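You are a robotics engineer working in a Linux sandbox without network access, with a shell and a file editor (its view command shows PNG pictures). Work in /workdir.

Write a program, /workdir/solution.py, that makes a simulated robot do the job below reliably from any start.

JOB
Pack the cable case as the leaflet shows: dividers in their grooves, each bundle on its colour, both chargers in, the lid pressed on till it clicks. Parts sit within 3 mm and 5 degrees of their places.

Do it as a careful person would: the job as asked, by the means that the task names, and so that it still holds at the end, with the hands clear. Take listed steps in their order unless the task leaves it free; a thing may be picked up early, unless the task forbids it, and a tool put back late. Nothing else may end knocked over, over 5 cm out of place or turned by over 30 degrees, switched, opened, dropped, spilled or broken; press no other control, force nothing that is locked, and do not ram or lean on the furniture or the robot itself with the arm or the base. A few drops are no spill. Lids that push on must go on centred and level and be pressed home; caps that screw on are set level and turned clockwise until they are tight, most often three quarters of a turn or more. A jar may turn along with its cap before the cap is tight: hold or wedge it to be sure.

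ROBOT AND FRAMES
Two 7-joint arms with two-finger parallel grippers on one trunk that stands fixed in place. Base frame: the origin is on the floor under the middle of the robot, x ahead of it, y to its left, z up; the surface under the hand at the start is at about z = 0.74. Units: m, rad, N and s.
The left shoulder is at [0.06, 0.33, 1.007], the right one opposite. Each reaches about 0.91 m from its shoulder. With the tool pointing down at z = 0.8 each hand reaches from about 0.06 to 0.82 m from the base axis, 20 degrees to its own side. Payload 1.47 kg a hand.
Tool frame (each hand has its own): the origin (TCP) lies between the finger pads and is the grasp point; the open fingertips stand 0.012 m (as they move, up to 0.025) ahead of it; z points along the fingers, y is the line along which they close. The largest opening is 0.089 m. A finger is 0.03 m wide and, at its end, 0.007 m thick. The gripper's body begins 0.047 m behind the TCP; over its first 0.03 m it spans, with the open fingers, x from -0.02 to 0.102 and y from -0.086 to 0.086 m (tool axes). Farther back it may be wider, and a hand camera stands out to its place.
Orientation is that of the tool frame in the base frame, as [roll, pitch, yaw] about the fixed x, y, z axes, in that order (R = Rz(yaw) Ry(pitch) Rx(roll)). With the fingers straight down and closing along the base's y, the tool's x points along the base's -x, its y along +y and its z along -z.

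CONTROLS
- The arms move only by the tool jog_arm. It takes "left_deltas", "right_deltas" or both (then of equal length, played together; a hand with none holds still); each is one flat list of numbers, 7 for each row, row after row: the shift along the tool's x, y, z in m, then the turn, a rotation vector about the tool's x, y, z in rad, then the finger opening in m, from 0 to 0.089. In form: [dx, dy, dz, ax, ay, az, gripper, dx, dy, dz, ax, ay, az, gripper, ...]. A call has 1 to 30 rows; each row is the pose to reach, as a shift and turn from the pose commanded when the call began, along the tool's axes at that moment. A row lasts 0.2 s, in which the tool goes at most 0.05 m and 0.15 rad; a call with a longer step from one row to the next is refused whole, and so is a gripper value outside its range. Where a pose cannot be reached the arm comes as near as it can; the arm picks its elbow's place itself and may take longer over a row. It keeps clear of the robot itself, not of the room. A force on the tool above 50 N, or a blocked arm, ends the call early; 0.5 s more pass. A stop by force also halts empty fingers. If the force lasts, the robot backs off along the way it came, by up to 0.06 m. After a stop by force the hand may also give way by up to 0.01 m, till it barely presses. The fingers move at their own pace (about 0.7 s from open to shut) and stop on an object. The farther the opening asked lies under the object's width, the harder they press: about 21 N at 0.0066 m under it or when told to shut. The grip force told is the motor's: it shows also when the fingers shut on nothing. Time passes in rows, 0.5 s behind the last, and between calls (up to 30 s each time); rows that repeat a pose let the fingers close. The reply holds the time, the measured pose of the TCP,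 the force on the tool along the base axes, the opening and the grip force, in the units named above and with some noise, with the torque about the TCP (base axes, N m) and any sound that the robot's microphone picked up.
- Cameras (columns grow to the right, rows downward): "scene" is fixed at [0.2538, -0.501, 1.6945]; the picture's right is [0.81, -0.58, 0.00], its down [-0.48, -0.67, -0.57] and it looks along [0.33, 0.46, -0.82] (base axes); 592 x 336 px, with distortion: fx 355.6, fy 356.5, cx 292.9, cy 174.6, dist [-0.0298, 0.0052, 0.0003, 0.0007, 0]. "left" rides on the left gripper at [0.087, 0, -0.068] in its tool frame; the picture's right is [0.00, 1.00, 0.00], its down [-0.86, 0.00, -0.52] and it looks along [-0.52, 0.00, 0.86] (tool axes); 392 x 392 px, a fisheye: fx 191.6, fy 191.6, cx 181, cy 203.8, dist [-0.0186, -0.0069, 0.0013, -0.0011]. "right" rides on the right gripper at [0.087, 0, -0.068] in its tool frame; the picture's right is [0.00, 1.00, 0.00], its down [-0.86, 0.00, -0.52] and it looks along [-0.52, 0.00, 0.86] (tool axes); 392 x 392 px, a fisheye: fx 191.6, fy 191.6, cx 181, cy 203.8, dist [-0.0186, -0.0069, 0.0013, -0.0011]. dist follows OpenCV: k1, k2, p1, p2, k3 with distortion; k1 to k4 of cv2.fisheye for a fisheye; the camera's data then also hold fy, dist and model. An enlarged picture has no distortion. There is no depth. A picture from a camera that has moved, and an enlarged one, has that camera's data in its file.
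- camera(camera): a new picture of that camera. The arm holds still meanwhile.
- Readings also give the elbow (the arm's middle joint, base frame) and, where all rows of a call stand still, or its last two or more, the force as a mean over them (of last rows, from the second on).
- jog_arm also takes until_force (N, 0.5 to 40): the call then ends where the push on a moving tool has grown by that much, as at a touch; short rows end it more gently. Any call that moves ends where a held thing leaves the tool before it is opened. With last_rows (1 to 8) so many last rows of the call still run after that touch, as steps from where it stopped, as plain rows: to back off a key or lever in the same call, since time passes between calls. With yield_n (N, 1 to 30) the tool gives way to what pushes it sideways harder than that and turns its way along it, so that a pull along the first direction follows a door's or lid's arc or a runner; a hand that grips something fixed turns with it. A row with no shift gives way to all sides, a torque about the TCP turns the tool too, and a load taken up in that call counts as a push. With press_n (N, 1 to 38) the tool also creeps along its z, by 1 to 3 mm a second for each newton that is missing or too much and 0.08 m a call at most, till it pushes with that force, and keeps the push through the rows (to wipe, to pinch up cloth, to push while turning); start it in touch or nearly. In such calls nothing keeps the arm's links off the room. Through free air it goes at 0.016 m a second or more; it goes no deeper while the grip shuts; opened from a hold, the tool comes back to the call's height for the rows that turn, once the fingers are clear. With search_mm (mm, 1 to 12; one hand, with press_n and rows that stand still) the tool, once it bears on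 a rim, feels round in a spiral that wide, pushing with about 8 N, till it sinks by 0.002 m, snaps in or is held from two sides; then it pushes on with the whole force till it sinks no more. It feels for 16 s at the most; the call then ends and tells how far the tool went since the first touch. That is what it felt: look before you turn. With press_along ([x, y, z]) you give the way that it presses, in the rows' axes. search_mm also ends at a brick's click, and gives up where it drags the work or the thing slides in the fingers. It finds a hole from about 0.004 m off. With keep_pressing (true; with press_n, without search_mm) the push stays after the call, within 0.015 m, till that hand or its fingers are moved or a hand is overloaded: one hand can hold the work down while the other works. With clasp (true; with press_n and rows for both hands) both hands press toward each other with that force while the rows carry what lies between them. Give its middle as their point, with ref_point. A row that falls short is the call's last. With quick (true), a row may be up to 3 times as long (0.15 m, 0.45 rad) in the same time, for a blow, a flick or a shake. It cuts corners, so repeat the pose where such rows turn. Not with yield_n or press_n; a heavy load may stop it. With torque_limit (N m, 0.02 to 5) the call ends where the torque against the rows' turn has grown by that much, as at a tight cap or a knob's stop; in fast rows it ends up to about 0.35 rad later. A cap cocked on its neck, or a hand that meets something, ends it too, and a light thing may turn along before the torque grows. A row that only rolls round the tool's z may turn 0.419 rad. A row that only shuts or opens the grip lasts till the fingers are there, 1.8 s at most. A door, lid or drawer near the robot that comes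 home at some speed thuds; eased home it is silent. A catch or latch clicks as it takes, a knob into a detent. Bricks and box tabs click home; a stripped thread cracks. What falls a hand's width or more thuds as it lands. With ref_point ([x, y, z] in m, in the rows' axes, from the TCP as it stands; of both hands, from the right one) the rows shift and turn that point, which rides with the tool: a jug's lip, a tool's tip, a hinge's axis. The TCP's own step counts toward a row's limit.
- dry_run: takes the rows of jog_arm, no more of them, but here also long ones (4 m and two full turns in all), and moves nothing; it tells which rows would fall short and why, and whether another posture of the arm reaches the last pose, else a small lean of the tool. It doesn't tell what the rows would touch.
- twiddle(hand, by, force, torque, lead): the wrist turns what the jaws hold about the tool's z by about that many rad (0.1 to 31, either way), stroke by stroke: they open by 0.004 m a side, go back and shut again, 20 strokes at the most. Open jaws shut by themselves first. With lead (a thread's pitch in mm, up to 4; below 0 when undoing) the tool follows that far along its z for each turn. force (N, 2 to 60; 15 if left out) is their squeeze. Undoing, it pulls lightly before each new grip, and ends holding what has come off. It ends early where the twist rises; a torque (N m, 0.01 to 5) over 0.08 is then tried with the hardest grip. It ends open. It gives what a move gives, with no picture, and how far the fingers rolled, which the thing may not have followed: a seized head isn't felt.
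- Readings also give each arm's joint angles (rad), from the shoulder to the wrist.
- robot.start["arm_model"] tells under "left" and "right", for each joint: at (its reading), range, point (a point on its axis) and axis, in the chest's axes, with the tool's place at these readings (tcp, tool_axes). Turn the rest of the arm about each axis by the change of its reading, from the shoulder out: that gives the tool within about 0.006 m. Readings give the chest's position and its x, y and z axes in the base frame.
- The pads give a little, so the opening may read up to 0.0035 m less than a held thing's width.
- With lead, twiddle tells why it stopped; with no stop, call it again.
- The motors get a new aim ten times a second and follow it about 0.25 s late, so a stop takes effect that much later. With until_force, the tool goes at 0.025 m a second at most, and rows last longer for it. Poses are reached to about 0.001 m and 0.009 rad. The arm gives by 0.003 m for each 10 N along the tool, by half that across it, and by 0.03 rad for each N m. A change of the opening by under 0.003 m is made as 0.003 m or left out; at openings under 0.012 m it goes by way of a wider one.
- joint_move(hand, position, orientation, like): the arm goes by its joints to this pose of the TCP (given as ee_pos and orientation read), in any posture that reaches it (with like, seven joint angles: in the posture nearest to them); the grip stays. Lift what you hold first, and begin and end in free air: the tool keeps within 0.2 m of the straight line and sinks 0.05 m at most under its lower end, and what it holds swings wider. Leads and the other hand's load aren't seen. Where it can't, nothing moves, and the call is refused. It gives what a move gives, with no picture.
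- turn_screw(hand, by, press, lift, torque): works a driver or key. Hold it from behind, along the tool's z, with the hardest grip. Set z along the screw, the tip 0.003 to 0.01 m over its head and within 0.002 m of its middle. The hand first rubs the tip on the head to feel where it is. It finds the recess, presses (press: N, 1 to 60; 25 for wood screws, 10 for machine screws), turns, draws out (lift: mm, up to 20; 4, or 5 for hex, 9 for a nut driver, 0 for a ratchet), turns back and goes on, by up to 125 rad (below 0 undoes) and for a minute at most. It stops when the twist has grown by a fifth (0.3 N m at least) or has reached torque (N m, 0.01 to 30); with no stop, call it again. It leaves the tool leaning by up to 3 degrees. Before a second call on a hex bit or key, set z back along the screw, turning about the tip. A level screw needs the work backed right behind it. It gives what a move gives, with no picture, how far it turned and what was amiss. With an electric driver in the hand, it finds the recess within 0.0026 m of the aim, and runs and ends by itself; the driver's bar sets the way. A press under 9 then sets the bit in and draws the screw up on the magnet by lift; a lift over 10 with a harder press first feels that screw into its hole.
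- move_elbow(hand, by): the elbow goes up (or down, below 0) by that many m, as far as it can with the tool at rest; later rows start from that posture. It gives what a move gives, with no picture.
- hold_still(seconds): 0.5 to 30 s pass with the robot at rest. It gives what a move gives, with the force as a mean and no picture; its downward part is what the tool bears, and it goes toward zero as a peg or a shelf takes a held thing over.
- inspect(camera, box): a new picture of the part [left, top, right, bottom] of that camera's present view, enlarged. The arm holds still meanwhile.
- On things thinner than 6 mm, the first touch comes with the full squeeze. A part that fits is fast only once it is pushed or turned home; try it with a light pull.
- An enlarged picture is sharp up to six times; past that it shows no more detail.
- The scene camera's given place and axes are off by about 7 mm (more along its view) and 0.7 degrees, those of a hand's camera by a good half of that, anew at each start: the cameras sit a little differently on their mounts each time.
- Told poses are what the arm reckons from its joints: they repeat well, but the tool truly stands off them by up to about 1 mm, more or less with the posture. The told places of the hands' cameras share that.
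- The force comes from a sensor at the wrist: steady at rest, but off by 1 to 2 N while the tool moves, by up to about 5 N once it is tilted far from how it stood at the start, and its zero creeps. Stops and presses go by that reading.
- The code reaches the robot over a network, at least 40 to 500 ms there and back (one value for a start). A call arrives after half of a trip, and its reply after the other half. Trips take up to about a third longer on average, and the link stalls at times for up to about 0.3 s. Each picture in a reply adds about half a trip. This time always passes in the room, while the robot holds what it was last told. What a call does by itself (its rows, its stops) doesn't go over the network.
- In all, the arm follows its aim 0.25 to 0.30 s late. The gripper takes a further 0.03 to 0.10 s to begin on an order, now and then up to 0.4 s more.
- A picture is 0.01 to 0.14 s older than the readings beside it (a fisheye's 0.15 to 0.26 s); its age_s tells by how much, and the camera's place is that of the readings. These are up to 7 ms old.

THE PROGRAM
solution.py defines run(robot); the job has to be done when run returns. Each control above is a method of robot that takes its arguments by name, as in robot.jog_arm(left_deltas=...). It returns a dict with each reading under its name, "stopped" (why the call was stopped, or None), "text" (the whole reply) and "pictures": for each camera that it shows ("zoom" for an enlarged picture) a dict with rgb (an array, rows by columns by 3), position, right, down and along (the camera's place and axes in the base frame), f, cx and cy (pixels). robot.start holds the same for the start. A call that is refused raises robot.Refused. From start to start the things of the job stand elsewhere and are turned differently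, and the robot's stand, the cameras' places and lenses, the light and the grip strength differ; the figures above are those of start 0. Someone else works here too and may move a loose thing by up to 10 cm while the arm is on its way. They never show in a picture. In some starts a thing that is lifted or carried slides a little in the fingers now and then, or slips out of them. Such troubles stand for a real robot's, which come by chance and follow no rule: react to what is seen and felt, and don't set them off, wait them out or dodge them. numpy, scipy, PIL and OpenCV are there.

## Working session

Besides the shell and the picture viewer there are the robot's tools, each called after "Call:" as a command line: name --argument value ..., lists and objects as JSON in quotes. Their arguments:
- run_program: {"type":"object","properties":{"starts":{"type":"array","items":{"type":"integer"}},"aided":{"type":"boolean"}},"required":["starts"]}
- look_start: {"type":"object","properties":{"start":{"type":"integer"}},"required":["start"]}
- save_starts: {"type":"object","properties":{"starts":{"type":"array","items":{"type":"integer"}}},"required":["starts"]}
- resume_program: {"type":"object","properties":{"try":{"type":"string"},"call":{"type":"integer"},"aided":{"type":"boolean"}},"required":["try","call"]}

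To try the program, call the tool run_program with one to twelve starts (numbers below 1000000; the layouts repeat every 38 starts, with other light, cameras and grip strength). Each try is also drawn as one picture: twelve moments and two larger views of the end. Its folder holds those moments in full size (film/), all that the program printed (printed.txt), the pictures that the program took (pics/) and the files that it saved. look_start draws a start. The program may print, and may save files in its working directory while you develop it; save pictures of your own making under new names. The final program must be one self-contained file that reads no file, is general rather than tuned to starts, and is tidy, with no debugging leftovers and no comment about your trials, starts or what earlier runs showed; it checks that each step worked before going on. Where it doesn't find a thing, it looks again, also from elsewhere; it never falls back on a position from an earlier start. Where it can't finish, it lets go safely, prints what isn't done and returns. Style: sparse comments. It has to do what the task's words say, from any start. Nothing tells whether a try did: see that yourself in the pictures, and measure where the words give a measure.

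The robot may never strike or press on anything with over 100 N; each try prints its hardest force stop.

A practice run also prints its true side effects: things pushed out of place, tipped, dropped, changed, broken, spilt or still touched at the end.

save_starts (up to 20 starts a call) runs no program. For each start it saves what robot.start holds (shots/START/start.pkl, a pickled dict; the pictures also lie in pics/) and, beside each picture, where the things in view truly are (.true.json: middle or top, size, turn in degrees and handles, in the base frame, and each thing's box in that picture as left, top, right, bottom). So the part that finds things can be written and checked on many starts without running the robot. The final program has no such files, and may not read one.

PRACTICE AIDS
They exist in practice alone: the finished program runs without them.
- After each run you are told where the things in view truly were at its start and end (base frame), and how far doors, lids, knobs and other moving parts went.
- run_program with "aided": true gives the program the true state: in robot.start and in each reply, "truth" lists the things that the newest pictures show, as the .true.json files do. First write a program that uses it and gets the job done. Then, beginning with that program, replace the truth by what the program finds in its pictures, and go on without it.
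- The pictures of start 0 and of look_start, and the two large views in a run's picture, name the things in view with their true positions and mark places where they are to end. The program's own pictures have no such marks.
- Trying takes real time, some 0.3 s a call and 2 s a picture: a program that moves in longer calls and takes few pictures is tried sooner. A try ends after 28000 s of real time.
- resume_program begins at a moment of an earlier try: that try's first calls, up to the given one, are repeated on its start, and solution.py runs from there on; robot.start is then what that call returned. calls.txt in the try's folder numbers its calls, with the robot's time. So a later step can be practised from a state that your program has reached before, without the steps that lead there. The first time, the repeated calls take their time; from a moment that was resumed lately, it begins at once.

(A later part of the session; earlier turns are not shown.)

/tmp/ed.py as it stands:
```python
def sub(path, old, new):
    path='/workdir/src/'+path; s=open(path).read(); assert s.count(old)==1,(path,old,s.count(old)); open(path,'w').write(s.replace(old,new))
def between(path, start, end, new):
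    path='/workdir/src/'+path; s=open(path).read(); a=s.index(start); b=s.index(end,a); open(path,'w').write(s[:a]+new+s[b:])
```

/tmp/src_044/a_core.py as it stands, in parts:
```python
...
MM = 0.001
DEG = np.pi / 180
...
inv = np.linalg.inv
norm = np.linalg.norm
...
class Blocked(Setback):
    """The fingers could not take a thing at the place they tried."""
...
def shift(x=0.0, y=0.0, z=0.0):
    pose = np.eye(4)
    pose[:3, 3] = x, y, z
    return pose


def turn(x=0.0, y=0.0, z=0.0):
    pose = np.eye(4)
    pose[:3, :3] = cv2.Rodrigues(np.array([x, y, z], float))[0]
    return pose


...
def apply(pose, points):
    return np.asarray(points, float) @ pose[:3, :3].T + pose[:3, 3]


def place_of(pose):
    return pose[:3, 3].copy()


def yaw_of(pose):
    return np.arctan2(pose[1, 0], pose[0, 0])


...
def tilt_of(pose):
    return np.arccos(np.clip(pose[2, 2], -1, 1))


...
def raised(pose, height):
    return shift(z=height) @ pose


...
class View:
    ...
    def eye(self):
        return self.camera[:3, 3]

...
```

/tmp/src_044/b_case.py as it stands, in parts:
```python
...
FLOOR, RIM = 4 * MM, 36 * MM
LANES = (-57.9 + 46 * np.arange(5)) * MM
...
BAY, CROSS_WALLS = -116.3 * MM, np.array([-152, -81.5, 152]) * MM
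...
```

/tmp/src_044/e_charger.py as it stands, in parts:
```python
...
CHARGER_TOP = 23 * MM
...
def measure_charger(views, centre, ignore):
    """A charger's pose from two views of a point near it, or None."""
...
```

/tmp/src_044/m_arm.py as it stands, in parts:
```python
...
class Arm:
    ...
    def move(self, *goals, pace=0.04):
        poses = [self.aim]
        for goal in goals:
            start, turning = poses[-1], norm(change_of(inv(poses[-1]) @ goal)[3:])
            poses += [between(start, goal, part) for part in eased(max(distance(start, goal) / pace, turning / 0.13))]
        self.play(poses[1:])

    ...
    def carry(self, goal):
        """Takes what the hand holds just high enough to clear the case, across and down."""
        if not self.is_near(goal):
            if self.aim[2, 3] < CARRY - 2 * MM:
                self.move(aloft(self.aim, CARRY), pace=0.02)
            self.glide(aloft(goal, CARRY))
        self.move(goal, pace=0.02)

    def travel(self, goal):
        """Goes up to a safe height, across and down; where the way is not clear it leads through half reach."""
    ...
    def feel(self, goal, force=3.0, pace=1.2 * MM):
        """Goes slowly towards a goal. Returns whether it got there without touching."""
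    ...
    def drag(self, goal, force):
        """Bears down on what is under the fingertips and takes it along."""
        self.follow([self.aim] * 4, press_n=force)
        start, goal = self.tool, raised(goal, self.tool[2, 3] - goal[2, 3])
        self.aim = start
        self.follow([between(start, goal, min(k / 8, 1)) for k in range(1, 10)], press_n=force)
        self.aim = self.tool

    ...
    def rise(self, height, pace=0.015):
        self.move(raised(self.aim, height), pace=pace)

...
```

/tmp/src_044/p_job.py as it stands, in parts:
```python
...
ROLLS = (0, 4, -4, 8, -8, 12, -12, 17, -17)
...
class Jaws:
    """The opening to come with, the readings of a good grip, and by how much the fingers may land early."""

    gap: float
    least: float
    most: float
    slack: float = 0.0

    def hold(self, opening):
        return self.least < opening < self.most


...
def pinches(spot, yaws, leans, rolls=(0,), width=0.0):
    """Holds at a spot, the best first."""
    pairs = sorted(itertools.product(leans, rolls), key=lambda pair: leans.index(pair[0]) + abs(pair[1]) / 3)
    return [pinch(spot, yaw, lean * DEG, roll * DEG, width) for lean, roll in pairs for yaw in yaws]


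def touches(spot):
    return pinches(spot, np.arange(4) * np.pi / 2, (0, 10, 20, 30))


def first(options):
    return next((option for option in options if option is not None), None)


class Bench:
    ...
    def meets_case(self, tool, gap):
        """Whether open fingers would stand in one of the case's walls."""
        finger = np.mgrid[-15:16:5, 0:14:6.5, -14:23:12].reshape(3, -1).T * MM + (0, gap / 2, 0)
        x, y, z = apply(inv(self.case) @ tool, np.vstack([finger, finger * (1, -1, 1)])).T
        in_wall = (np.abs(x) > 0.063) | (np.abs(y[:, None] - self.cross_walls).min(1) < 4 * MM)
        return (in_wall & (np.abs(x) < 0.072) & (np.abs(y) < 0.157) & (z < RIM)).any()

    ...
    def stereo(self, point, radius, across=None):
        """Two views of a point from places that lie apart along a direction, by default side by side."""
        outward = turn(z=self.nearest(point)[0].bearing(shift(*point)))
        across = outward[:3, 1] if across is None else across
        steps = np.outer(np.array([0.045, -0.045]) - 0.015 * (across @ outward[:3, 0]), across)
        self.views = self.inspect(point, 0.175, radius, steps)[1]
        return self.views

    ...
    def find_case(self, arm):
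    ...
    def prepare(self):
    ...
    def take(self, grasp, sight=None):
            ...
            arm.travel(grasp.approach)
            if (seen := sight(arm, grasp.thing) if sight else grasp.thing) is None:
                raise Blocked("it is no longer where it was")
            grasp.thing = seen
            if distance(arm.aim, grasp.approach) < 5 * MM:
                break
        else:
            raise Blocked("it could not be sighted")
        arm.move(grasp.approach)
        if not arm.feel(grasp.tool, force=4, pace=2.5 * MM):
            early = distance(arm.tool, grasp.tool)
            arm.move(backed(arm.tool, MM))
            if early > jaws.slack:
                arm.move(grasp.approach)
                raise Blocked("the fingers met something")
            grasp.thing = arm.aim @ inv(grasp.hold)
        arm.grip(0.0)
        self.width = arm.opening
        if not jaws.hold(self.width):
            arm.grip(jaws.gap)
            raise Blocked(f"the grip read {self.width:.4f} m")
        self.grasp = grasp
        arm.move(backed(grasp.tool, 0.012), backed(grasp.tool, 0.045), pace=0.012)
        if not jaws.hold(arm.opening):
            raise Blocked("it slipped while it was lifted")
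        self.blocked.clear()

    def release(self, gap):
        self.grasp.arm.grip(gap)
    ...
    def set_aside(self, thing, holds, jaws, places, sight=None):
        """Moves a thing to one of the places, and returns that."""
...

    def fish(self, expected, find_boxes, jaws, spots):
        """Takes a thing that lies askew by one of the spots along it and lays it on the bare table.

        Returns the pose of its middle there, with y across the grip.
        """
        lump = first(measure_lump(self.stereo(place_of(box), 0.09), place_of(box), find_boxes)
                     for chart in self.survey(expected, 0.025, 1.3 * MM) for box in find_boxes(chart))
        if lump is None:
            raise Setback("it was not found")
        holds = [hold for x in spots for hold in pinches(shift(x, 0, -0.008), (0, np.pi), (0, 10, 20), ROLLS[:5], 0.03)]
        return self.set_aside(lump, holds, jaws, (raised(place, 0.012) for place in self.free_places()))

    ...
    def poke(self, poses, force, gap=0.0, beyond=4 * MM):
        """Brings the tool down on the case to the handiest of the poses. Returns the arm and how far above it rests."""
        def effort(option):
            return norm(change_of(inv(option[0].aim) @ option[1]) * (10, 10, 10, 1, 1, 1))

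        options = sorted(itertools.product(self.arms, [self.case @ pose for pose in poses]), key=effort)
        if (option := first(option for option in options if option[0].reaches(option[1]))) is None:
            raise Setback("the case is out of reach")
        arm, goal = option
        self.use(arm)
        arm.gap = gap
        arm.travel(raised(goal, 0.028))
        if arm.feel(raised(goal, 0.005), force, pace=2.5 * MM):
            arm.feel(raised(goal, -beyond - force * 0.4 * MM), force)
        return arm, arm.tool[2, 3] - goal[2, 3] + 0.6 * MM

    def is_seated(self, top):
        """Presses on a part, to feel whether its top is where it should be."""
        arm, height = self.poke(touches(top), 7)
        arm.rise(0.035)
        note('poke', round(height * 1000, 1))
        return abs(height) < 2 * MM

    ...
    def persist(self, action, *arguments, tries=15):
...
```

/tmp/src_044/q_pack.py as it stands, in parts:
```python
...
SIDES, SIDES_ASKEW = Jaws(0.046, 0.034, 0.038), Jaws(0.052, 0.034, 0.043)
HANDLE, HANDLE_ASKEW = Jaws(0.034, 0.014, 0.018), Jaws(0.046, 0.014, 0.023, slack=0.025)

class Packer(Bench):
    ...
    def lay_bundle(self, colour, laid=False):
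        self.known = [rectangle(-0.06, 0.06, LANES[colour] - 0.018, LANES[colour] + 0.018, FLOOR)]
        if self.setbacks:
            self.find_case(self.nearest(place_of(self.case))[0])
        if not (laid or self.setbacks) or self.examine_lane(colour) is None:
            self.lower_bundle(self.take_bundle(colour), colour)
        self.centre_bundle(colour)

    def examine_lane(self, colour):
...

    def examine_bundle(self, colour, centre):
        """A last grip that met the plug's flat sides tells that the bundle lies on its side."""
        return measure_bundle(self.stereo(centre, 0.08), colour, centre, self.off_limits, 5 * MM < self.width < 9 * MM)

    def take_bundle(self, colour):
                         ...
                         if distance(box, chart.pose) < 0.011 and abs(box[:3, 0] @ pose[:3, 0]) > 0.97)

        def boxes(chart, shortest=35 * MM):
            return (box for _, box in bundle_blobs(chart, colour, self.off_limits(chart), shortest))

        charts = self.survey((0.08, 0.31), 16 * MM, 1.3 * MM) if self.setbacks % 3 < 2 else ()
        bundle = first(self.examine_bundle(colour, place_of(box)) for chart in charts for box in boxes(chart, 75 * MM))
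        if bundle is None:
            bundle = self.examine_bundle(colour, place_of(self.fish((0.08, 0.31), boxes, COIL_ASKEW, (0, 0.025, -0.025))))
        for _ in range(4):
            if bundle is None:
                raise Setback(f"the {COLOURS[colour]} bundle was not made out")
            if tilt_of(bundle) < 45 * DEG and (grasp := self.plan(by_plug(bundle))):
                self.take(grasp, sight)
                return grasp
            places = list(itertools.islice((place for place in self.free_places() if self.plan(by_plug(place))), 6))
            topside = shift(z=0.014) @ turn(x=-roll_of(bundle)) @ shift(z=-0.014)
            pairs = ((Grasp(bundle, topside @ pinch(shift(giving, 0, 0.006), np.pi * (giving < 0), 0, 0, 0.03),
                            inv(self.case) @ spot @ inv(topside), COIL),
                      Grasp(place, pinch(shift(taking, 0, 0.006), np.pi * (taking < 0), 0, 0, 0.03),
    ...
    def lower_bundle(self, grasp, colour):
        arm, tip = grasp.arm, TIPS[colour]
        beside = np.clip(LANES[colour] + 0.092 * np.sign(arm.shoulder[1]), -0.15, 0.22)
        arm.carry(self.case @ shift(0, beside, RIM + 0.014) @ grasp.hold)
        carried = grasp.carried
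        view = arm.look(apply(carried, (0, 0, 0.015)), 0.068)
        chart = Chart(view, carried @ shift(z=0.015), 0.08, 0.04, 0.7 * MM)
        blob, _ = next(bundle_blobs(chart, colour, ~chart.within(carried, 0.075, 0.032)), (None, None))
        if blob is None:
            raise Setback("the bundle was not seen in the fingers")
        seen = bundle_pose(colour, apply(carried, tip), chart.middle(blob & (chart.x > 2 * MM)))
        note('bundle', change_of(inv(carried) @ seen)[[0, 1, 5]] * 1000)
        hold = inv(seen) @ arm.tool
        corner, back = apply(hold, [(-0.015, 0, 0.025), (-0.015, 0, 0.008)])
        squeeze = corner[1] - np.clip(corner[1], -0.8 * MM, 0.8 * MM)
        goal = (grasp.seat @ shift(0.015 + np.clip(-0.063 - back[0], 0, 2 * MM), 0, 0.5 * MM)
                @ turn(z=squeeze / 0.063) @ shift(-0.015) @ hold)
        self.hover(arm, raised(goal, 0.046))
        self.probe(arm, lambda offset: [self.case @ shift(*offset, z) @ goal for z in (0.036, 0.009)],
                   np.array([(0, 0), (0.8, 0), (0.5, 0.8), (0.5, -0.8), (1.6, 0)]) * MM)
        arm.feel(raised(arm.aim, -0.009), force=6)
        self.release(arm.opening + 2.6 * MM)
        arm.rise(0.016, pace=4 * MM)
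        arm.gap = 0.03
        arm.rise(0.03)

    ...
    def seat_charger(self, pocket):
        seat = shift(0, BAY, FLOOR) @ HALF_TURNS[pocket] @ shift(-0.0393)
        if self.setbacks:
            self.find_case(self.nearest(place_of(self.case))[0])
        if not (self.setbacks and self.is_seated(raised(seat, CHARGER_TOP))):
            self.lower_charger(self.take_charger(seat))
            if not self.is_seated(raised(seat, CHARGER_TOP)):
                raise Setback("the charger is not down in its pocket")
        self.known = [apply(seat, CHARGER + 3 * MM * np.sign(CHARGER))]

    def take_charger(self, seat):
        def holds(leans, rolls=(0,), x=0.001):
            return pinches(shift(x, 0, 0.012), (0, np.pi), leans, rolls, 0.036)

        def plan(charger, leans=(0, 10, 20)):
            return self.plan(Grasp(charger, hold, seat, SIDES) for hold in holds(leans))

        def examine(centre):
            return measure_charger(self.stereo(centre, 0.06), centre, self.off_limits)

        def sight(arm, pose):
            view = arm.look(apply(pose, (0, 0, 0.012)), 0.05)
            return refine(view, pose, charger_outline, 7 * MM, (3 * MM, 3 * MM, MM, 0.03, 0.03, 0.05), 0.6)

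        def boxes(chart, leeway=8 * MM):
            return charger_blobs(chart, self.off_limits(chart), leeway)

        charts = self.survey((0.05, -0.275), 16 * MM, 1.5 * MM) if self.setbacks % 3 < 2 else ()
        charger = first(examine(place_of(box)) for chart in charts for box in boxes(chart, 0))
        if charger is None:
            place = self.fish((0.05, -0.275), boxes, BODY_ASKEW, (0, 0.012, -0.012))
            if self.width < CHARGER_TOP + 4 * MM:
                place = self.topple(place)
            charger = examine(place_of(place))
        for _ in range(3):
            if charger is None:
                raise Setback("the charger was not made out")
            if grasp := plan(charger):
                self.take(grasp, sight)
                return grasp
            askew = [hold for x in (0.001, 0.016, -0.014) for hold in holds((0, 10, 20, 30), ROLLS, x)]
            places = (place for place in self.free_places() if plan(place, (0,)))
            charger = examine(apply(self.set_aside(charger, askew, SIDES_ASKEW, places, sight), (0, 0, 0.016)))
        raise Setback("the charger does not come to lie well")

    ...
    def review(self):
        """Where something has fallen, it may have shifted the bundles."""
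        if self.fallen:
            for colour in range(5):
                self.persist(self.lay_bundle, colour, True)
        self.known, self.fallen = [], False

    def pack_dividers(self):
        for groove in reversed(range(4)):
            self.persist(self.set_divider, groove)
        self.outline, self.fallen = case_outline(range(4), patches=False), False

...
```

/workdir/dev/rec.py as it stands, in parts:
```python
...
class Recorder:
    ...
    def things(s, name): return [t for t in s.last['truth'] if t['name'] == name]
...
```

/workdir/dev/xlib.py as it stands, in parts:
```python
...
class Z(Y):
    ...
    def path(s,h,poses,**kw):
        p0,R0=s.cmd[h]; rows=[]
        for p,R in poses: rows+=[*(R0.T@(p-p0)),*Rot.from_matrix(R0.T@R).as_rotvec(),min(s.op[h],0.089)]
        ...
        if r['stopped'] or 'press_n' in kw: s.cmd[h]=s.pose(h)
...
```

```bash
cd /workdir; sed -n 140,412p src/a_core.py
```

```text
    return level(start, np.arctan2(y, x)) @ turn(y=-np.arctan2(z, np.hypot(x, y)))


def between(start, end, part):
    change = change_of(inv(start) @ end)
    return start @ step(part * change)


# Pictures.


class View:
    """A picture from a hand's camera, which rides at mount on the tool."""

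    def __init__(self, picture, tool, opening, mount):
        self.rgb = cv2.GaussianBlur(picture["rgb"].astype(np.float32), (0, 0), 0.7)
        self.focal = np.array([picture["f"], picture.get("fy", picture["f"])])
        self.centre = np.array([picture["cx"], picture["cy"]]) - 0.5
        self.model, self.dist = picture.get("model"), np.array(picture.get("dist", []), float)
        self.camera, self.tool, self.opening = tool @ mount, tool, opening

    @property
    def eye(self):
        return self.camera[:3, 3]

    def project(self, points):
        local = (np.asarray(points) - self.eye) @ self.camera[:3, :3]
        side, depth = local[..., :2], local[..., 2:]
        if self.model == "fisheye":
            radius = norm(side, axis=-1, keepdims=True) + 1e-9
            angle = np.arctan2(radius, depth)
            side = side / radius * angle * np.polyval([*self.dist[::-1], 1], np.minimum(angle, 1.3) ** 2)
        else:
            side = side / np.maximum(depth, 1e-3)
        return side * self.focal + self.centre

    def pixel_size(self, point):
        return norm(point - self.eye) / self.focal[0]

    def sees(self, points):
        pixels = self.project(points)
        seen = ((pixels > 2) & (pixels < np.array(self.rgb.shape[1::-1]) - 3)).all(-1)
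        if self.model == "fisheye":
            seen &= norm(pixels - self.centre, axis=-1) < 0.98 * self.focal[0]
        if self.tool is None:
            return seen
        eye, local = apply(inv(self.tool), self.eye), apply(inv(self.tool), points)
        half = self.opening / 2
        for x in np.linspace(-0.016, 0.016, 5):
            part = (eye[0] - x) / np.maximum(eye[0] - local[..., 0], 1e-6)
            y = np.abs(eye[1] + part * (local[..., 1] - eye[1]))
            z = eye[2] + part * (local[..., 2] - eye[2])
            inner = half - MM - np.clip(-0.02 - z, 0, 1) * 1.5
            outer = half + 0.0155 + np.clip(0.006 - z, 0, 1) * 1.1
            finger = (z < finger_length(self.opening) + MM) & (y > inner) & (y < outer)
            seen &= ~((part < 1) & (finger | (z < -0.04)))
        return seen

    def sample(self, pixels):
        pixels = np.ascontiguousarray(pixels, np.float32)
        return cv2.remap(self.rgb, pixels, None, cv2.INTER_LINEAR, borderMode=cv2.BORDER_REPLICATE)


class Chart:
    """A view redrawn on the xy plane of a pose, with rows along x and columns along y."""

    def __init__(self, view, pose, half_x, half_y, pitch):
        self.view, self.pose, self.pitch = view, pose, pitch
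        self.x, self.y = np.meshgrid(
            np.arange(-half_x, half_x, pitch), np.arange(-half_y, half_y, pitch), indexing="ij"
        )
        self.points = apply(pose, np.dstack([self.x, self.y, 0 * self.x]))
        self.seen = view.sees(self.points)
        self.rgb = view.sample(view.project(self.points))

    def clean(self, mask, close=0.0, open_=0.0):
        mask = (mask & self.seen).astype(np.uint8)
        for operation, width in ((cv2.MORPH_CLOSE, close), (cv2.MORPH_OPEN, open_)):
            size = 2 * round(width / self.pitch / 2) + 1
            mask = cv2.morphologyEx(mask, operation, cv2.getStructuringElement(cv2.MORPH_ELLIPSE, (size, size)))
        return mask > 0

    def blobs(self, mask, least_area):
        count, labels, stats, _ = cv2.connectedComponentsWithStats(mask.astype(np.uint8))
        areas = stats[:, cv2.CC_STAT_AREA] * self.pitch**2
        return [labels == k for k in sorted(range(1, count), key=lambda k: -areas[k]) if areas[k] >= least_area]

    def box(self, blob):
        """The smallest box round a blob: its pose (x along the long side), length and width."""
        flat = np.c_[self.x[blob], self.y[blob]].astype(np.float32) / np.float32(MM)
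        (x, y), (length, width), angle = cv2.minAreaRect(flat)
        if length < width:
            length, width, angle = width, length, angle + 90
        return self.pose @ level((x * MM, y * MM, 0), angle * DEG), length * MM, width * MM

    def within(self, pose, half_x, half_y):
        local = np.abs(apply(inv(pose), self.points))
        return (local[..., 0] < half_x) & (local[..., 1] < half_y)

    def covered_by(self, points):
        """The cells in which a convex thing with these corners is seen."""
        flat = apply(inv(self.pose), at_height(self.view, points, self.pose[2, 3]))[:, 1::-1]
        cells = (flat - (self.y[0, 0], self.x[0, 0])) / self.pitch
        return cv2.fillConvexPoly(np.zeros(self.x.shape, np.uint8), cv2.convexHull(np.int32(cells.round())), 1) > 0

    def middle(self, mask):
        return self.points[mask].mean(0)

    def average(self, image, x, y, length, width):
        """For each cell, the image's mean over a box whose middle lies (x, y) from it."""
        size = max(1, round(width / self.pitch)) | 1, max(1, round(length / self.pitch)) | 1
        move = np.float32([[1, 0, -y / self.pitch], [0, 1, -x / self.pitch]])
        return cv2.warpAffine(cv2.blur(np.float32(image), size), move, image.shape[::-1], borderMode=cv2.BORDER_REPLICATE)


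def at_height(view, points, height):
    """Where the lines of sight through the points pass a height."""
    return view.eye + (points - view.eye) * (height - view.eye[2]) / (points[..., 2:] - view.eye[2])


def crossing(views, points):
    """Where the lines of sight through the points meet, and by how much they miss each other."""
    sights = [(point - view.eye) / norm(point - view.eye) for view, point in zip(views, points)]
    across = [np.eye(3) - np.outer(sight, sight) for sight in sights]
    point = np.linalg.solve(sum(across), sum(a @ view.eye for a, view in zip(across, views)))
    return point, sum(norm(a @ (point - view.eye)) for a, view in zip(across, views))


def measure_lump(views, centre, find_boxes):
    """The rough pose of the middle of a thing near a point, from the boxes round it in two views, or None."""
    boxes = [min(find_boxes(Chart(view, shift(*centre), 0.1, 0.1, MM)), default=None,
                 key=lambda box: norm(place_of(box) - centre)) for view in views]
    if any(box is None for box in boxes):
        return None
    middle, miss = crossing(views, [place_of(box) for box in boxes])
    yaw = np.angle(sum(np.exp(2j * yaw_of(box)) for box in boxes)) / 2
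    return level(middle, yaw) if miss < 8 * MM and 0 < middle[2] - TABLE < 0.08 else None


# Fitting a thing's edges to pictures. An edge point holds its place, its direction and the
# colour weights whose sum rises towards the left of that direction.


def edge(start, end, weights, spacing=4 * MM):
    start, end = np.array(start, float), np.array(end, float)
    length = norm(end - start)
    count = max(1, round(length / spacing))
    points = start + np.outer((np.arange(count) + 0.5) / count, end - start)
    return np.c_[points, np.tile(np.r_[(end - start) / length, weights], (count, 1))]


def loop(points, weights, spacing=4 * MM):
    return np.vstack([edge(a, b, weights, spacing) for a, b in zip(points, np.roll(points, -1, 0))])


def rectangle(x0, x1, y0, y1, z):
    return np.array([(x0, y0, z), (x1, y0, z), (x1, y1, z), (x0, y1, z)], float)


def silhouette(view, pose, vertices, weights, spacing):
    pixels = view.project(apply(pose, vertices)).astype(np.float32)
    order = cv2.convexHull(pixels, clockwise=True, returnPoints=False)[:, 0]
    hull = vertices[order]
    sides = [(a, b) for a, b in zip(hull, np.roll(hull, -1, 0)) if norm(b - a) > 0.6 * spacing]
    return np.vstack([edge(a, b, weights, spacing) for a, b in sides])


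def edge_pixels(view, pose, edges):
    pixels = view.project(apply(pose, edges[:, :3]))
    along = view.project(apply(pose, edges[:, :3] + MM * edges[:, 3:6])) - pixels
    along /= norm(along, axis=1, keepdims=True) + 1e-9
    return pixels, along, np.c_[along[:, 1], -along[:, 0]]


def match_edges(view, pose, edges, reach):
    """For each edge point: the pixel where the picture shows it, its normal and whether it was found."""
    pixels, along, normal = edge_pixels(view, pose, edges)
    span = max(reach / view.pixel_size(place_of(pose)), 2.0)
    offsets = np.arange(-span - 1.5, span + 1.51, 0.5)
    line = pixels[:, None] + offsets[None, :, None] * normal[:, None]
    colours = np.mean([view.sample(line + t * along[:, None]) for t in (-2, 0, 2)], axis=0)
    slope = 2 * gaussian_filter1d((colours * edges[:, None, 6:]).sum(2), 1.2, axis=1, order=1)
    slope /= 0.5 * (colours.mean(2) + view.rgb.mean())
    best = 2 + np.argmax((slope * np.exp(-0.5 * (offsets / span) ** 2))[:, 2:-2], axis=1)
    rows = np.arange(len(best))
    best += np.argmax([slope[rows, best + k] for k in (-1, 0, 1)], axis=0) - 1
    before, peak, after = (slope[rows, best + k] for k in (-1, 0, 1))
    found = (peak > 0.015) & (peak >= before) & (peak >= after)
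    fraction = np.clip(0.5 * (before - after) / (before - 2 * peak + after - 1e-9), -1, 1)
    return pixels + normal * (offsets[best] + 0.5 * fraction)[:, None], normal, found


def visible_edges(view, pose, outline):
    edges = outline(view, pose)
    return edges[view.sees(apply(pose, edges[:, :3]))]


def slide_to_edges(view, pose, outline, reach, swing, pitch):
    """The shift and yaw, on a grid, at which the outline meets the most contrast."""
    edges = visible_edges(view, pose, outline)
    if len(edges) < 8:
        return pose
    blur = max(0.6 * pitch / view.pixel_size(place_of(pose)), 0.7)
    smooth = cv2.GaussianBlur(np.log(view.rgb + 12), (0, 0), blur)
    lever = norm(edges[:, :2], axis=1).max()
    grid = np.arange(-round(reach / pitch), round(reach / pitch) + 1) * pitch
    shifts = np.array([(x, y, 0) for x in grid for y in grid]) @ pose[:3, :3].T
    best = -np.inf, pose
    for yaw in np.arange(-round(swing * lever / pitch), round(swing * lever / pitch) + 1) * pitch / lever:
        turned = pose @ turn(z=yaw)
        normal = edge_pixels(view, turned, edges)[2] * blur
        pixels = view.project(apply(turned, edges[:, :3])[None] + shifts[:, None])
        inner, outer = (cv2.remap(smooth, np.float32(pixels + s * normal), None, cv2.INTER_LINEAR,
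                                  borderMode=cv2.BORDER_REPLICATE) for s in (1, -1))
        score = np.tanh(4 * ((inner - outer) * edges[:, 6:]).sum(2)).sum(1)
        if score.max() > best[0]:
            best = score.max(), shift(*shifts[score.argmax()]) @ turned
    return best[1]


def fit(views, pose, outline, spread, reaches, mount_spread=None):
    """Refines a pose, and with mount_spread the camera's mount, on the edges in the views.

    spread is the expected error of each of the pose's six freedoms. Returns the pose, the
    mount's correction and the share of the edge points that were met.
    """
    prior = np.r_[spread, mount_spread or ()] + 1e-7
    state = np.zeros(len(prior))
    cameras = [view.camera for view in views]

    def adopt(state):
        mount = step(state[6:]) if mount_spread else np.eye(4)
        for view, camera in zip(views, cameras):
            view.camera = camera @ mount
        return pose @ step(state[:6]), mount

    def misses(state):
        now = adopt(state)[0]
        return np.concatenate([
            ((view.project(apply(now, points)) - pixels) * normal).sum(1) * view.pixel_size(place_of(now))
            for view, points, pixels, normal in matches
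        ])

    for reach in reaches:
        now, matches, total = adopt(state)[0], [], 0
        for view in views:
            edges = visible_edges(view, now, outline)
            total += len(edges)
            if len(edges):
                pixels, normal, found = match_edges(view, now, edges, reach)
                matches.append((view, edges[found, :3], pixels[found], normal[found]))
        if sum(len(match[1]) for match in matches) < 6:
            return (*adopt(0 * state), 0.0)
        miss = misses(state)
        slopes = np.array([(misses(state + d) - miss) / 1e-5 for d in 1e-5 * np.eye(len(state))]).T * prior
        move = np.zeros(len(state))
        for scale in np.geomspace(reach, max(reach / 5, 0.2 * MM), 6):
            weight = 1 / (1 + ((miss + slopes @ move) / scale) ** 2) ** 1.5 / (0.6 * MM) ** 2
            normal_matrix = slopes.T * weight @ slopes + np.eye(len(state))
            move = -np.linalg.solve(normal_matrix, slopes.T * weight @ miss + state / prior)
        state = state + move * prior
    tolerance = max(0.5 * MM, 0.7 * views[0].pixel_size(place_of(pose)))
    share = (np.abs(misses(state)) < tolerance).sum() / total
    return (*adopt(state), share)


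def refine(view, pose, outline, reach, spread, least_share):
    """A thing's pose within reach of a guess, or None."""
    if reach > 3 * MM:
        lever = np.abs(outline(view, pose)[:, :2]).max()
        pose = slide_to_edges(view, pose, outline, reach, min(0.7 * reach / lever, 0.2), max(reach / 7, MM))
    pose, _, share = fit([view], pose, outline, spread, np.array([3, 2, 1.5, 1, 0.8]) * MM)
    return pose if share > least_share else None
```

```bash
cd /workdir; cat > /tmp/p1.py <<'EOF'
import sys; sys.path.insert(0,'/tmp')
from ed import *
sub('p_job.py', '''    """The opening to come with, the readings of a good grip, and by how much the fingers may land early."""
''', '''    """The opening to come with, the readings of a good grip, how early the fingers may land, the most weight."""
''')
sub('p_job.py', '''    slack: float = 0.0
''', '''    slack: float = 0.0
    load: float = 1.6
''')
sub('p_job.py', '''        arm.move(grasp.approach)
        if not arm.feel(grasp.tool, force=4''', '''        arm.move(grasp.approach)
        unloaded = arm.support
        if not arm.feel(grasp.tool, force=4''')
sub('p_job.py', '''            raise Blocked("it slipped while it was lifted")
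''', '''            raise Blocked("it slipped while it was lifted")
        if unloaded - arm.support > jaws.load:
            raise Blocked("something else came along")
''')
sub('p_job.py', '''        holds = [hold for x in spots for hold in pinches(shift(x, 0, -0.008), (0, np.pi), (0, 10, 20), ROLLS[:5], 0.03)]
        return self.set_aside(''', '''        lump = self.draw_away(lump, spots) @ lump
        holds = [hold for z, x in itertools.product((-0.008, -0.003, 0.002, 0.007), spots)
                 for hold in pinches(shift(x, 0, z), (0, np.pi), (0, 10, 20), ROLLS[:5], 0.03)
                 if not any(self.meets_case(lump @ hold, gap) for gap in np.linspace(0, jaws.gap, 4))]
        return self.set_aside(''')
sub('p_job.py', '''    def fish(self''', '''    def draw_away(self, middle, spots):
        """Drags a thing off the case where the fingers have no room at the spots along it. Returns the shift."""
        middle = inv(self.case) @ middle
        spots = apply(middle, np.outer(spots, (1, 0, 0))) * (1, 1, 0)
        away = min(spots - np.clip(spots, (-0.07, -0.155, 0), (0.07, 0.155, 0)), key=norm)
        if not (self.setbacks and middle[2, 3] < 0.026 and 0 < norm(away) < 0.034):
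            return np.eye(4)
        top = shift(*place_of(middle) + 4 * MM * away / norm(away) + (0, 0, 0.01))
        way = shift(*self.case[:3, :3] @ away * (0.042 / norm(away) - 1))
        arm, _ = self.poke(touches(top), 4, beyond=8 * MM)
        arm.drag(way @ arm.aim, 6)
        arm.rise(0.04)
        return way

    def fish(self''')
sub('p_job.py', '''arm.travel(raised(goal, 0.028))''', '''arm.travel(raised(goal, 0.06 if self.fallen else 0.028))''')
sub('q_pack.py', '''HANDLE, HANDLE_ASKEW = Jaws(0.034, 0.014, 0.018), Jaws(0.046, 0.014, 0.023, slack=0.025)''',
 '''HANDLE, HANDLE_ASKEW = Jaws(0.034, 0.014, 0.018, load=3.2), Jaws(0.046, 0.014, 0.023, slack=0.025, load=3.2)''')
sub('q_pack.py', '''        if not (laid or self.setbacks) or self.examine_lane(colour) is None:
''', '''        if not (laid or self.setbacks) or self.examine_lane(colour) is None and not self.right_bundle(colour):
''')
sub('q_pack.py', '''    def examine_bundle(self''', '''    def right_bundle(self, colour):
        """Feels for a bundle on its side in its lane and rolls it off the wall. Returns whether there was one."""
        for side in (1, -1):
            spot = shift(0.005, LANES[colour] + 0.011 * side, 0.03)
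            arm, height = self.poke(pinches(spot, (0, np.pi), (0, 8)), 3, beyond=MM)
            if found := -1.8 * MM < height < 4 * MM:
                arm.drag(shift(*-0.022 * side * self.case[:3, 1]) @ arm.aim, 3)
            arm.rise(0.035)
            if found:
                return True
        return False

    def examine_bundle(self''')
sub('q_pack.py', '''COIL_ASKEW, (0, 0.025, -0.025))))
''', '''COIL_ASKEW, (0, 0.025, -0.025))))
        elif (way := self.draw_away(bundle @ shift(z=0.014), (-0.045, 0, 0.035)))[:3, 3].any():
            bundle = self.examine_bundle(colour, apply(way @ bundle, (0, 0, 0.014)))
''')
sub('q_pack.py', '''            charger = examine(place_of(place))
''', '''            charger = self.examine_charger(place_of(place))
        elif (way := self.draw_away(charger @ shift(z=0.012), (0,)))[:3, 3].any():
            charger = self.examine_charger(apply(way @ charger, (0, 0, 0.016)))
''')
sub('q_pack.py', '''        def examine(centre):
            return measure_charger(self.stereo(centre, 0.06), centre, self.off_limits)

''', '')
sub('q_pack.py', 'first(examine(place_of(box)) for chart', 'first(self.examine_charger(place_of(box)) for chart')
sub('q_pack.py', '''            charger = examine(apply(self.set_aside(charger, askew, SIDES_ASKEW, places, sight), (0, 0, 0.016)))
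''', '''            place = self.set_aside(charger, askew, SIDES_ASKEW, places, sight)
            charger = self.examine_charger(apply(place, (0, 0, 0.016)))
''')
sub('q_pack.py', '''        if not (self.setbacks and self.is_seated(raised(seat, CHARGER_TOP))):
''', '''        if not (self.setbacks and self.centre_charger(seat)):
''')
sub('q_pack.py', '''    def take_charger(self''', '''    def examine_charger(self, centre):
        return measure_charger(self.stereo(centre, 0.06), centre, self.off_limits)

    def centre_charger(self, seat):
        """Drags a charger that lies at its pocket onto its place. Returns whether one is down there."""
        for _ in range(5):
            if (charger := self.examine_charger(apply(self.case @ seat, (0, 0, 0.016)))) is None:
                break
            error = inv(self.case @ seat) @ charger
            middle, yaw = apply(error, (0, 0, CHARGER_TOP / 2)) * (1, 1, 0), yaw_of(error)
            note('charger', np.r_[middle[:2] * 1000, error[2, 3] * 1000, yaw / DEG, tilt_of(error) / DEG].round(1))
            if norm(middle) > 0.025 or abs(yaw) > 50 * DEG or error[2, 3] > 0.012:
                return False
            if norm(middle) < 1.8 * MM and abs(yaw) < 3 * DEG and tilt_of(error) < 5 * DEG:
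                break
            top = apply(error, (0, 0, CHARGER_TOP)) - np.clip(middle, -6 * MM, 6 * MM)
            arm, _ = self.poke(pinches(seat @ shift(*top), (0, np.pi), (0, 8)), 4, gap=0.012)
            home = self.case @ seat @ turn(z=-yaw) @ shift(*-middle) @ inv(self.case @ seat)
            arm.drag(home @ arm.aim, 6)
            arm.rise(0.035)
            self.find_case(arm)
        return self.is_seated(raised(seat, CHARGER_TOP))

    def take_charger(self''')
EOF
python3 /tmp/p1.py
cat > dev/x9.py <<'EOF'
def MAIN(job, R):
    budget = {}
    def fault(stack, at):
        near = abs(at[0]) < 0.05 and -0.135 < at[1] < -0.1
        if budget['n'] > 0 and near and at[2] > 0.03 and not {'set_aside', 'turn_over', 'recover'} & set(stack) and R.rng.random() < 0.8:
            budget['n'] -= 1; return 'drop'
    def attempt(n, kind, action, *a):
        budget['n'], R.kind = n, kind
        try: return job.persist(action, *a, tries=5 + 2 * n)
        except Setback as e: print('FAILED', kind, a)
    global note
    def note(*a):
        if a[0] == 'charger':
            t = min(R.things('travel charger'), key=lambda t: abs(t['centre'][1] - job.case[1, 3] - BAY) + abs(t['centre'][0] - job.case[0, 3] - R.px))
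            print('   ', R.n, *a, 'true', ((apply(inv(job.case), t['centre']) - (R.px, BAY, 0.0153)) * 1000).round(1), t['yaw'], t['tilt'])
        elif a[0] == 'poke': print('   ', *a)
    job.prepare(); R.fault = fault
    for pocket in range(2):
        R.px = (-0.031, 0.031)[pocket]; attempt(2, 'charger', job.seat_charger, pocket)
EOF
./build.sh dev/rec.py dev/run.py dev/x9.py; grep -n "CROSS_WALLS\|BAY" src/b_case.py
```

```text
2121 solution.py
12:BAY, CROSS_WALLS = -116.3 * MM, np.array([-152, -81.5, 152]) * MM
```

Call:
run_program --starts '[46,47,48,45]' --aided true

```text
start 46: the program ran to its end; ended at 280 s after 170 calls; force stops 0; side effects: none; picture: runs/048_start46/film.png
truly, at the start (base frame, m): case divider middle [0.56, -0.24, 0.766], turned -90.0 degrees; case divider middle [0.596, -0.24, 0.766], turned -90.0 degrees; case divider middle [0.632, -0.24, 0.766], turned -90.0 degrees; case divider middle [0.668, -0.24, 0.766], turned -90.0 degrees; cable bundle middle [0.766, 0.321, 0.761], turned 3.0 degrees; cable bundle middle [0.729, 0.396, 0.761], turned -28.0 degrees; cable bundle middle [0.595, 0.429, 0.757], turned -149.0 degrees; cable bundle middle [0.59, 0.282, 0.761], turned -175.0 degrees; cable bundle middle [0.766, 0.252, 0.761], turned 0.0 degrees; travel charger middle [0.75, -0.296, 0.759], turned 175.0 degrees; travel charger middle [0.504, -0.179, 0.758], turned -121.0 degrees; case lid middle [0.768, 0.04, 0.762], turned -90.0 degrees; cable case middle [0.595, 0.04, 0.766], turned -90.0 degrees; green work board middle [0.678, 0.04, 0.75], turned -90.0 degrees; orange t-shirt middle [0.587, -0.485, 0.767], its own corners (two of the hem, then the upper outer ends) [[0.578, -0.524,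 0.746], [0.596, -0.538, 0.745], [0.678, -0.492, 0.746], [0.508, -0.581, 0.745]], the middle of its top edge [0.538, -0.481, 0.745], 25% lying open; laundry basket middle [0.6, -0.492, 0.76], turned -90.0 degrees
truly, at the end (base frame, m): case divider middle [0.56, -0.24, 0.766], turned -90.0 degrees; case divider middle [0.596, -0.24, 0.766], turned -90.0 degrees; case divider middle [0.632, -0.24, 0.766], turned -90.0 degrees; case divider middle [0.668, -0.24, 0.766], turned -90.0 degrees; cable bundle middle [0.766, 0.321, 0.761], turned 3.0 degrees; cable bundle middle [0.729, 0.396, 0.761], turned -28.0 degrees; cable bundle middle [0.595, 0.429, 0.757], turned -149.0 degrees; cable bundle middle [0.59, 0.282, 0.761], turned -175.0 degrees; cable bundle middle [0.766, 0.252, 0.761], turned 0.0 degrees; travel charger middle [0.625, -0.076, 0.763], turned 90.0 degrees; travel charger middle [0.564, -0.076, 0.763], turned -90.0 degrees; case lid middle [0.768, 0.04, 0.762], turned -90.0 degrees; cable case middle [0.595, 0.04, 0.766], turned -90.0 degrees; green work board middle [0.678, 0.04, 0.75], turned -90.0 degrees; amenity leaflet middle [0.964, -0.155, 0.873], turned -90.0 degrees; blue flannel middle [0.807, -0.44, 0.762], its own corners [[0.822, -0.47, 0.743], [0.798, -0.555, 0.752], [0.867, -0.502, 0.743], [0.786, -0.347, 0.745]], 26% lying open
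  ## drop 73 charger at [ -39. -116.   52.] -> [ -30. -117.   15.] -90.0 0
seat_charger: the right arm the held thing left the tool
  # at 74
    90 charger [ 2.  -1.9  0.8 -0.   0.8] true [ 1.2 -1.2 -0.4] -90.0 0
    110 charger [ 0.3 -0.1  0.2 -0.2  1.5] true [-0.6  0.6 -0.4] -90.0 0
    poke 0.1
  ## drop 145 charger at [  39. -116.   44.] -> [  30. -116.   15.] 90.0 0
seat_charger: the right arm the held thing left the tool
  # at 146
    162 charger [ 0.8  0.6  0.2 -0.5  1.5] true [-0.7  0.3 -0.4] 90.0 0
    poke -0.0
probes 
2:

start 47: the program ran to its end; ended at 204 s after 141 calls; force stops 0; side effects: none; picture: runs/048_start47/film.png
truly, at the start (base frame, m): case divider middle [0.51, -0.29, 0.766], turned -90.0 degrees; case divider middle [0.546, -0.29, 0.766], turned -90.0 degrees; case divider middle [0.582, -0.29, 0.766], turned -90.0 degrees; case divider middle [0.618, -0.29, 0.766], turned -90.0 degrees; cable bundle middle [0.716, 0.271, 0.761], turned 3.0 degrees; cable bundle middle [0.705, 0.34, 0.761], turned -2.0 degrees; cable bundle middle [0.521, 0.351, 0.761], turned 132.0 degrees; cable bundle middle [0.513, 0.252, 0.761], turned -2.0 degrees; cable bundle middle [0.645, 0.19, 0.761], turned -6.0 degrees; travel charger middle [0.685, -0.206, 0.759], turned -77.0 degrees; travel charger middle [0.691, -0.283, 0.759], turned -132.0 degrees; case lid middle [0.718, -0.01, 0.762], turned -90.0 degrees; cable case middle [0.544, -0.01, 0.766], turned -90.0 degrees; green work board middle [0.628, -0.01, 0.75], turned -90.0 degrees; orange t-shirt middle [0.537, -0.535, 0.767], its own corners (two of the hem, then the upper outer ends) [[0.528, -0.574, 0.746], [0.546, -0.588, 0.745], [0.628, -0.542, 0.746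], [0.458, -0.631, 0.745]], the middle of its top edge [0.488, -0.531, 0.745], 25% lying open
truly, at the end (base frame, m): case divider middle [0.51, -0.29, 0.766], turned -90.0 degrees; case divider middle [0.546, -0.29, 0.766], turned -90.0 degrees; case divider middle [0.582, -0.29, 0.766], turned -90.0 degrees; case divider middle [0.618, -0.29, 0.766], turned -90.0 degrees; cable bundle middle [0.716, 0.271, 0.761], turned 3.0 degrees; cable bundle middle [0.705, 0.34, 0.761], turned -2.0 degrees; cable bundle middle [0.521, 0.351, 0.761], turned 132.0 degrees; cable bundle middle [0.513, 0.252, 0.761], turned -2.0 degrees; cable bundle middle [0.645, 0.19, 0.761], turned -6.0 degrees; travel charger middle [0.515, -0.126, 0.763], turned -90.0 degrees; travel charger middle [0.577, -0.126, 0.763], turned 90.0 degrees; case lid middle [0.718, -0.01, 0.762], turned -90.0 degrees; cable case middle [0.545, -0.01, 0.766], turned -90.0 degrees; green work board middle [0.628, -0.01, 0.75], turned -90.0 degrees; amenity leaflet middle [0.914, -0.205, 0.873], turned -90.0 degrees; blue flannel middle [0.757, -0.49, 0.762], its own corners [[0.772, -0.52, 0.743], [0.748, -0.605, 0.752], [0.817, -0.552, 0.743], [0.736, -0.397, 0.745]], 26% lying open
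  ## drop 73 charger at [ -39. -116.   52.] -> [ -29. -116.   16.] -90.0 0
seat_charger: the right arm the held thing left the tool
  # at 74
    86 charger [-0.2 -0.4  1.2 -0.8  0.5] true [0.8 0.  0.4] -90.0 0
    poke -0.0
  ## drop 120 charger at [  41. -119.   61.] -> [  33. -117.   16.] 90.0 0
seat_charger: the right arm the held thing left the tool
  # at 121
    133 charger [ 0.5  0.2  0.7 -0.3  0.6] true [ 1.9 -0.1  0.4] 90.0 0
    poke 0.1
probes 
2:

start 48: the program ran to its end; ended at 376 s after 238 calls; force stops 0; side effects: none; picture: runs/048_start48/film.png
truly, at the start (base frame, m): case divider middle [0.56, -0.24, 0.766], turned -90.0 degrees; case divider middle [0.596, -0.24, 0.766], turned -90.0 degrees; case divider middle [0.632, -0.24, 0.766], turned -90.0 degrees; case divider middle [0.668, -0.24, 0.766], turned -90.0 degrees; cable bundle middle [0.766, 0.321, 0.761], turned 3.0 degrees; cable bundle middle [0.755, 0.39, 0.761], turned -2.0 degrees; cable bundle middle [0.558, 0.409, 0.758], turned -58.0 degrees; cable bundle middle [0.61, 0.254, 0.761], turned 153.0 degrees; cable bundle middle [0.766, 0.252, 0.761], turned 0.0 degrees; travel charger middle [0.71, -0.191, 0.759], turned 7.0 degrees; travel charger middle [0.81, -0.218, 0.759], turned -175.0 degrees; case lid middle [0.768, 0.04, 0.762], turned -90.0 degrees; cable case middle [0.595, 0.04, 0.766], turned -90.0 degrees; green work board middle [0.678, 0.04, 0.75], turned -90.0 degrees
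truly, at the end (base frame, m): case divider middle [0.56, -0.24, 0.766], turned -90.0 degrees; case divider middle [0.596, -0.24, 0.766], turned -90.0 degrees; case divider middle [0.632, -0.24, 0.766], turned -90.0 degrees; case divider middle [0.668, -0.24, 0.766], turned -90.0 degrees; cable bundle middle [0.766, 0.321, 0.761], turned 3.0 degrees; cable bundle middle [0.755, 0.39, 0.761], turned -2.0 degrees; cable bundle middle [0.558, 0.409, 0.758], turned -58.0 degrees; cable bundle middle [0.61, 0.254, 0.761], turned 153.0 degrees; cable bundle middle [0.766, 0.252, 0.761], turned 0.0 degrees; travel charger middle [0.626, -0.076, 0.763], turned 90.0 degrees; travel charger middle [0.564, -0.076, 0.763], turned -90.0 degrees; case lid middle [0.768, 0.04, 0.762], turned -90.0 degrees; cable case middle [0.595, 0.04, 0.766], turned -90.0 degrees; green work board middle [0.678, 0.04, 0.75], turned -90.0 degrees; amenity leaflet middle [0.964, -0.155, 0.873], turned -90.0 degrees; blue flannel middle [0.807, -0.44, 0.762], its own corners [[0.822, -0.47, 0.743], [0.798, -0.555, 0.752], [0.867, -0.502, 0.743], [0.786, -0.347, 0.745]], 26% lying open
  ## drop 105 charger at [ -39. -116.   44.] -> [ -29. -117.   15.] -90.0 0
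seat_charger: the left arm the held thing left the tool
  # at 106
    120 charger [ 2.3 -1.5  1.1 -0.6  0.2] true [ 2.1 -1.4 -0.4] -90.0 0
    140 charger [ 1.9  0.4  0.8 -0.3  1.2] true [ 1.3  0.6 -0.4] -90.0 0
    160 charger [-0.5 -0.5  1.1 -0.   0.5] true [-0.7  0.2 -0.4] -90.0 0
    poke 0.1
  ## drop 193 charger at [  39. -116.   52.] -> [  31. -117.   23.] 95.0 0
seat_charger: the right arm the held thing left the tool
  # at 194
    210 charger [-0.1  1.1  9.1  4.2  0.4] true [ 0.  -1.8  7.6] 95.0 0
    230 charger [-0.1  0.3  1.3 -0.5  0.2] true [ 0.   0.2 -0.4] 90.0 0
    poke 0.1
probes 
2:

start 45: the program ran to its end; ended at 324 s after 191 calls; force stops 0; side effects: none; picture: runs/048_start45/film.png
truly, at the start (base frame, m): case divider middle [0.51, -0.24, 0.766], turned -90.0 degrees; case divider middle [0.546, -0.24, 0.766], turned -90.0 degrees; case divider middle [0.582, -0.24, 0.766], turned -90.0 degrees; case divider middle [0.618, -0.24, 0.766], turned -90.0 degrees; cable bundle middle [0.716, 0.321, 0.761], turned 3.0 degrees; cable bundle middle [0.533, 0.373, 0.761], turned -19.0 degrees; cable bundle middle [0.569, 0.233, 0.761], turned 9.0 degrees; cable bundle middle [0.574, 0.306, 0.761], turned 178.0 degrees; cable bundle middle [0.716, 0.252, 0.761], turned 0.0 degrees; travel charger middle [0.681, -0.194, 0.759], turned -49.0 degrees; travel charger middle [0.724, -0.269, 0.759], turned -75.0 degrees; case lid middle [0.708, 0.02, 0.762], turned 92.0 degrees; cable case middle [0.545, 0.04, 0.766], turned -90.0 degrees; green work board middle [0.628, 0.04, 0.75], turned -90.0 degrees; orange t-shirt middle [0.537, -0.485, 0.767], its own corners (two of the hem, then the upper outer ends) [[0.528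, -0.524, 0.746], [0.546, -0.538, 0.745], [0.628, -0.492, 0.746], [0.458, -0.581, 0.745]], the middle of its top edge [0.488, -0.481, 0.745], 25% lying open
truly, at the end (base frame, m): case divider middle [0.51, -0.24, 0.766], turned -90.0 degrees; case divider middle [0.546, -0.24, 0.766], turned -90.0 degrees; case divider middle [0.582, -0.24, 0.766], turned -90.0 degrees; case divider middle [0.618, -0.24, 0.766], turned -90.0 degrees; cable bundle middle [0.716, 0.321, 0.761], turned 3.0 degrees; cable bundle middle [0.533, 0.373, 0.761], turned -19.0 degrees; cable bundle middle [0.569, 0.233, 0.761], turned 9.0 degrees; cable bundle middle [0.574, 0.306, 0.761], turned 178.0 degrees; cable bundle middle [0.716, 0.252, 0.761], turned 0.0 degrees; travel charger middle [0.514, -0.076, 0.763], turned -90.0 degrees; travel charger middle [0.576, -0.076, 0.763], turned 90.0 degrees; case lid middle [0.708, 0.02, 0.762], turned 92.0 degrees; cable case middle [0.545, 0.04, 0.766], turned -90.0 degrees; green work board middle [0.628, 0.04, 0.75], turned -90.0 degrees; amenity leaflet middle [0.914, -0.155, 0.873], turned -90.0 degrees; blue flannel middle [0.757, -0.44, 0.762], its own corners [[0.772, -0.47, 0.743], [0.748, -0.555, 0.752], [0.817, -0.502, 0.743], [0.736, -0.347, 0.745]], 26% lying open
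  ## drop 76 charger at [ -39. -116.   40.] -> [ -30. -116.   15.] -90.0 0
seat_charger: the right arm the held thing left the tool
  # at 77
    93 charger [ 1.1 -1.7  0.7  0.1  0.7] true [ 0.7 -0.8 -0. ] -90.0 0
    113 charger [-0.4 -0.5  0.4  0.3  0.1] true [-0.9  0.6 -0. ] -90.0 0
    poke 0.1
  ## drop 146 charger at [  45. -125.   60.] -> [  32. -117.   18.] 90.0 12
seat_charger: the right arm the held thing left the tool
  # at 147
    163 charger [-1.2  1.4  4.7 -0.1 10.4] true [ 1.4 -1.   3. ] 90.0 12
    183 charger [ 1.1  0.9  0.9 -0.3  0.9] true [-0.4  0.2 -0. ] 90.0 0
    poke -0.2
probes 
2:
```

```bash
cd /workdir; cat > /tmp/p2.py <<'EOF'
import sys; sys.path.insert(0,'/tmp')
from ed import *
sub('q_pack.py', '''        beside = np.clip(LANES[colour] + 0.092 * np.sign(arm.shoulder[1]), -0.15, 0.22)
        arm.carry(self.case @ shift(0, beside, RIM + 0.014) @ grasp.hold)
''', '''        beside = LANES[colour] + 0.092 * np.sign(arm.shoulder[1])
        arm.carry(self.case @ shift(0, beside if beside < 0.15 else 0.215, RIM + 0.014) @ grasp.hold)
''')
EOF
python3 /tmp/p2.py
cat > dev/x10.py <<'EOF'
def MAIN(job, R):
    budget = {}
    def fault(stack, at):
        near = abs(at[0]) < 0.08 and budget['zone'][0] < at[1] < budget['zone'][1]
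        if budget['n'] > 0 and near and at[2] > 0.03 and not {'set_aside', 'turn_over', 'recover'} & set(stack):
            budget['n'] -= 1; return 'drop'
    def forced(zone):
        lower = job.lower_bundle
        def lower_bundle(grasp, colour):
            if budget['n'] > 0:
                y = R.rng.uniform(*zone); budget['zone'] = (y - 0.004, y + 0.004)
                goal = job.case @ shift(R.rng.uniform(-0.015, 0.015), y, RIM + 0.022) @ turn(z=R.rng.normal() * 0.08) @ grasp.hold
                budget['n'] = 0; grasp.arm.carry(goal); budget['n'] = 1
                grasp.arm.move(raised(goal, 0.001))
            return lower(grasp, colour)
        return lower_bundle
    def attempt(n, kind, action, *a):
        budget['n'], R.kind = n, kind
        try: return job.persist(action, *a, tries=7)
        except Setback as e: print('FAILED', kind, a)
    job.prepare(); job.pack_dividers(); R.fault = fault; budget['zone'] = (9, 9)
    for colour in reversed(range(5)):
        zone = (0.158, 0.175) if R.rng.random() < 0.6 else tuple(LANES[colour] + R.rng.choice([-1, 1]) * np.array([0.012, 0.02]))
        job.__dict__.pop('lower_bundle', None); job.lower_bundle = forced(sorted(zone)); budget['zone'] = (9, 9)
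        attempt(1, 'bundle', job.lay_bundle, colour)
    job.review()
EOF
./build.sh dev/rec.py dev/run.py dev/x10.py
```

```text
2128 solution.py
```

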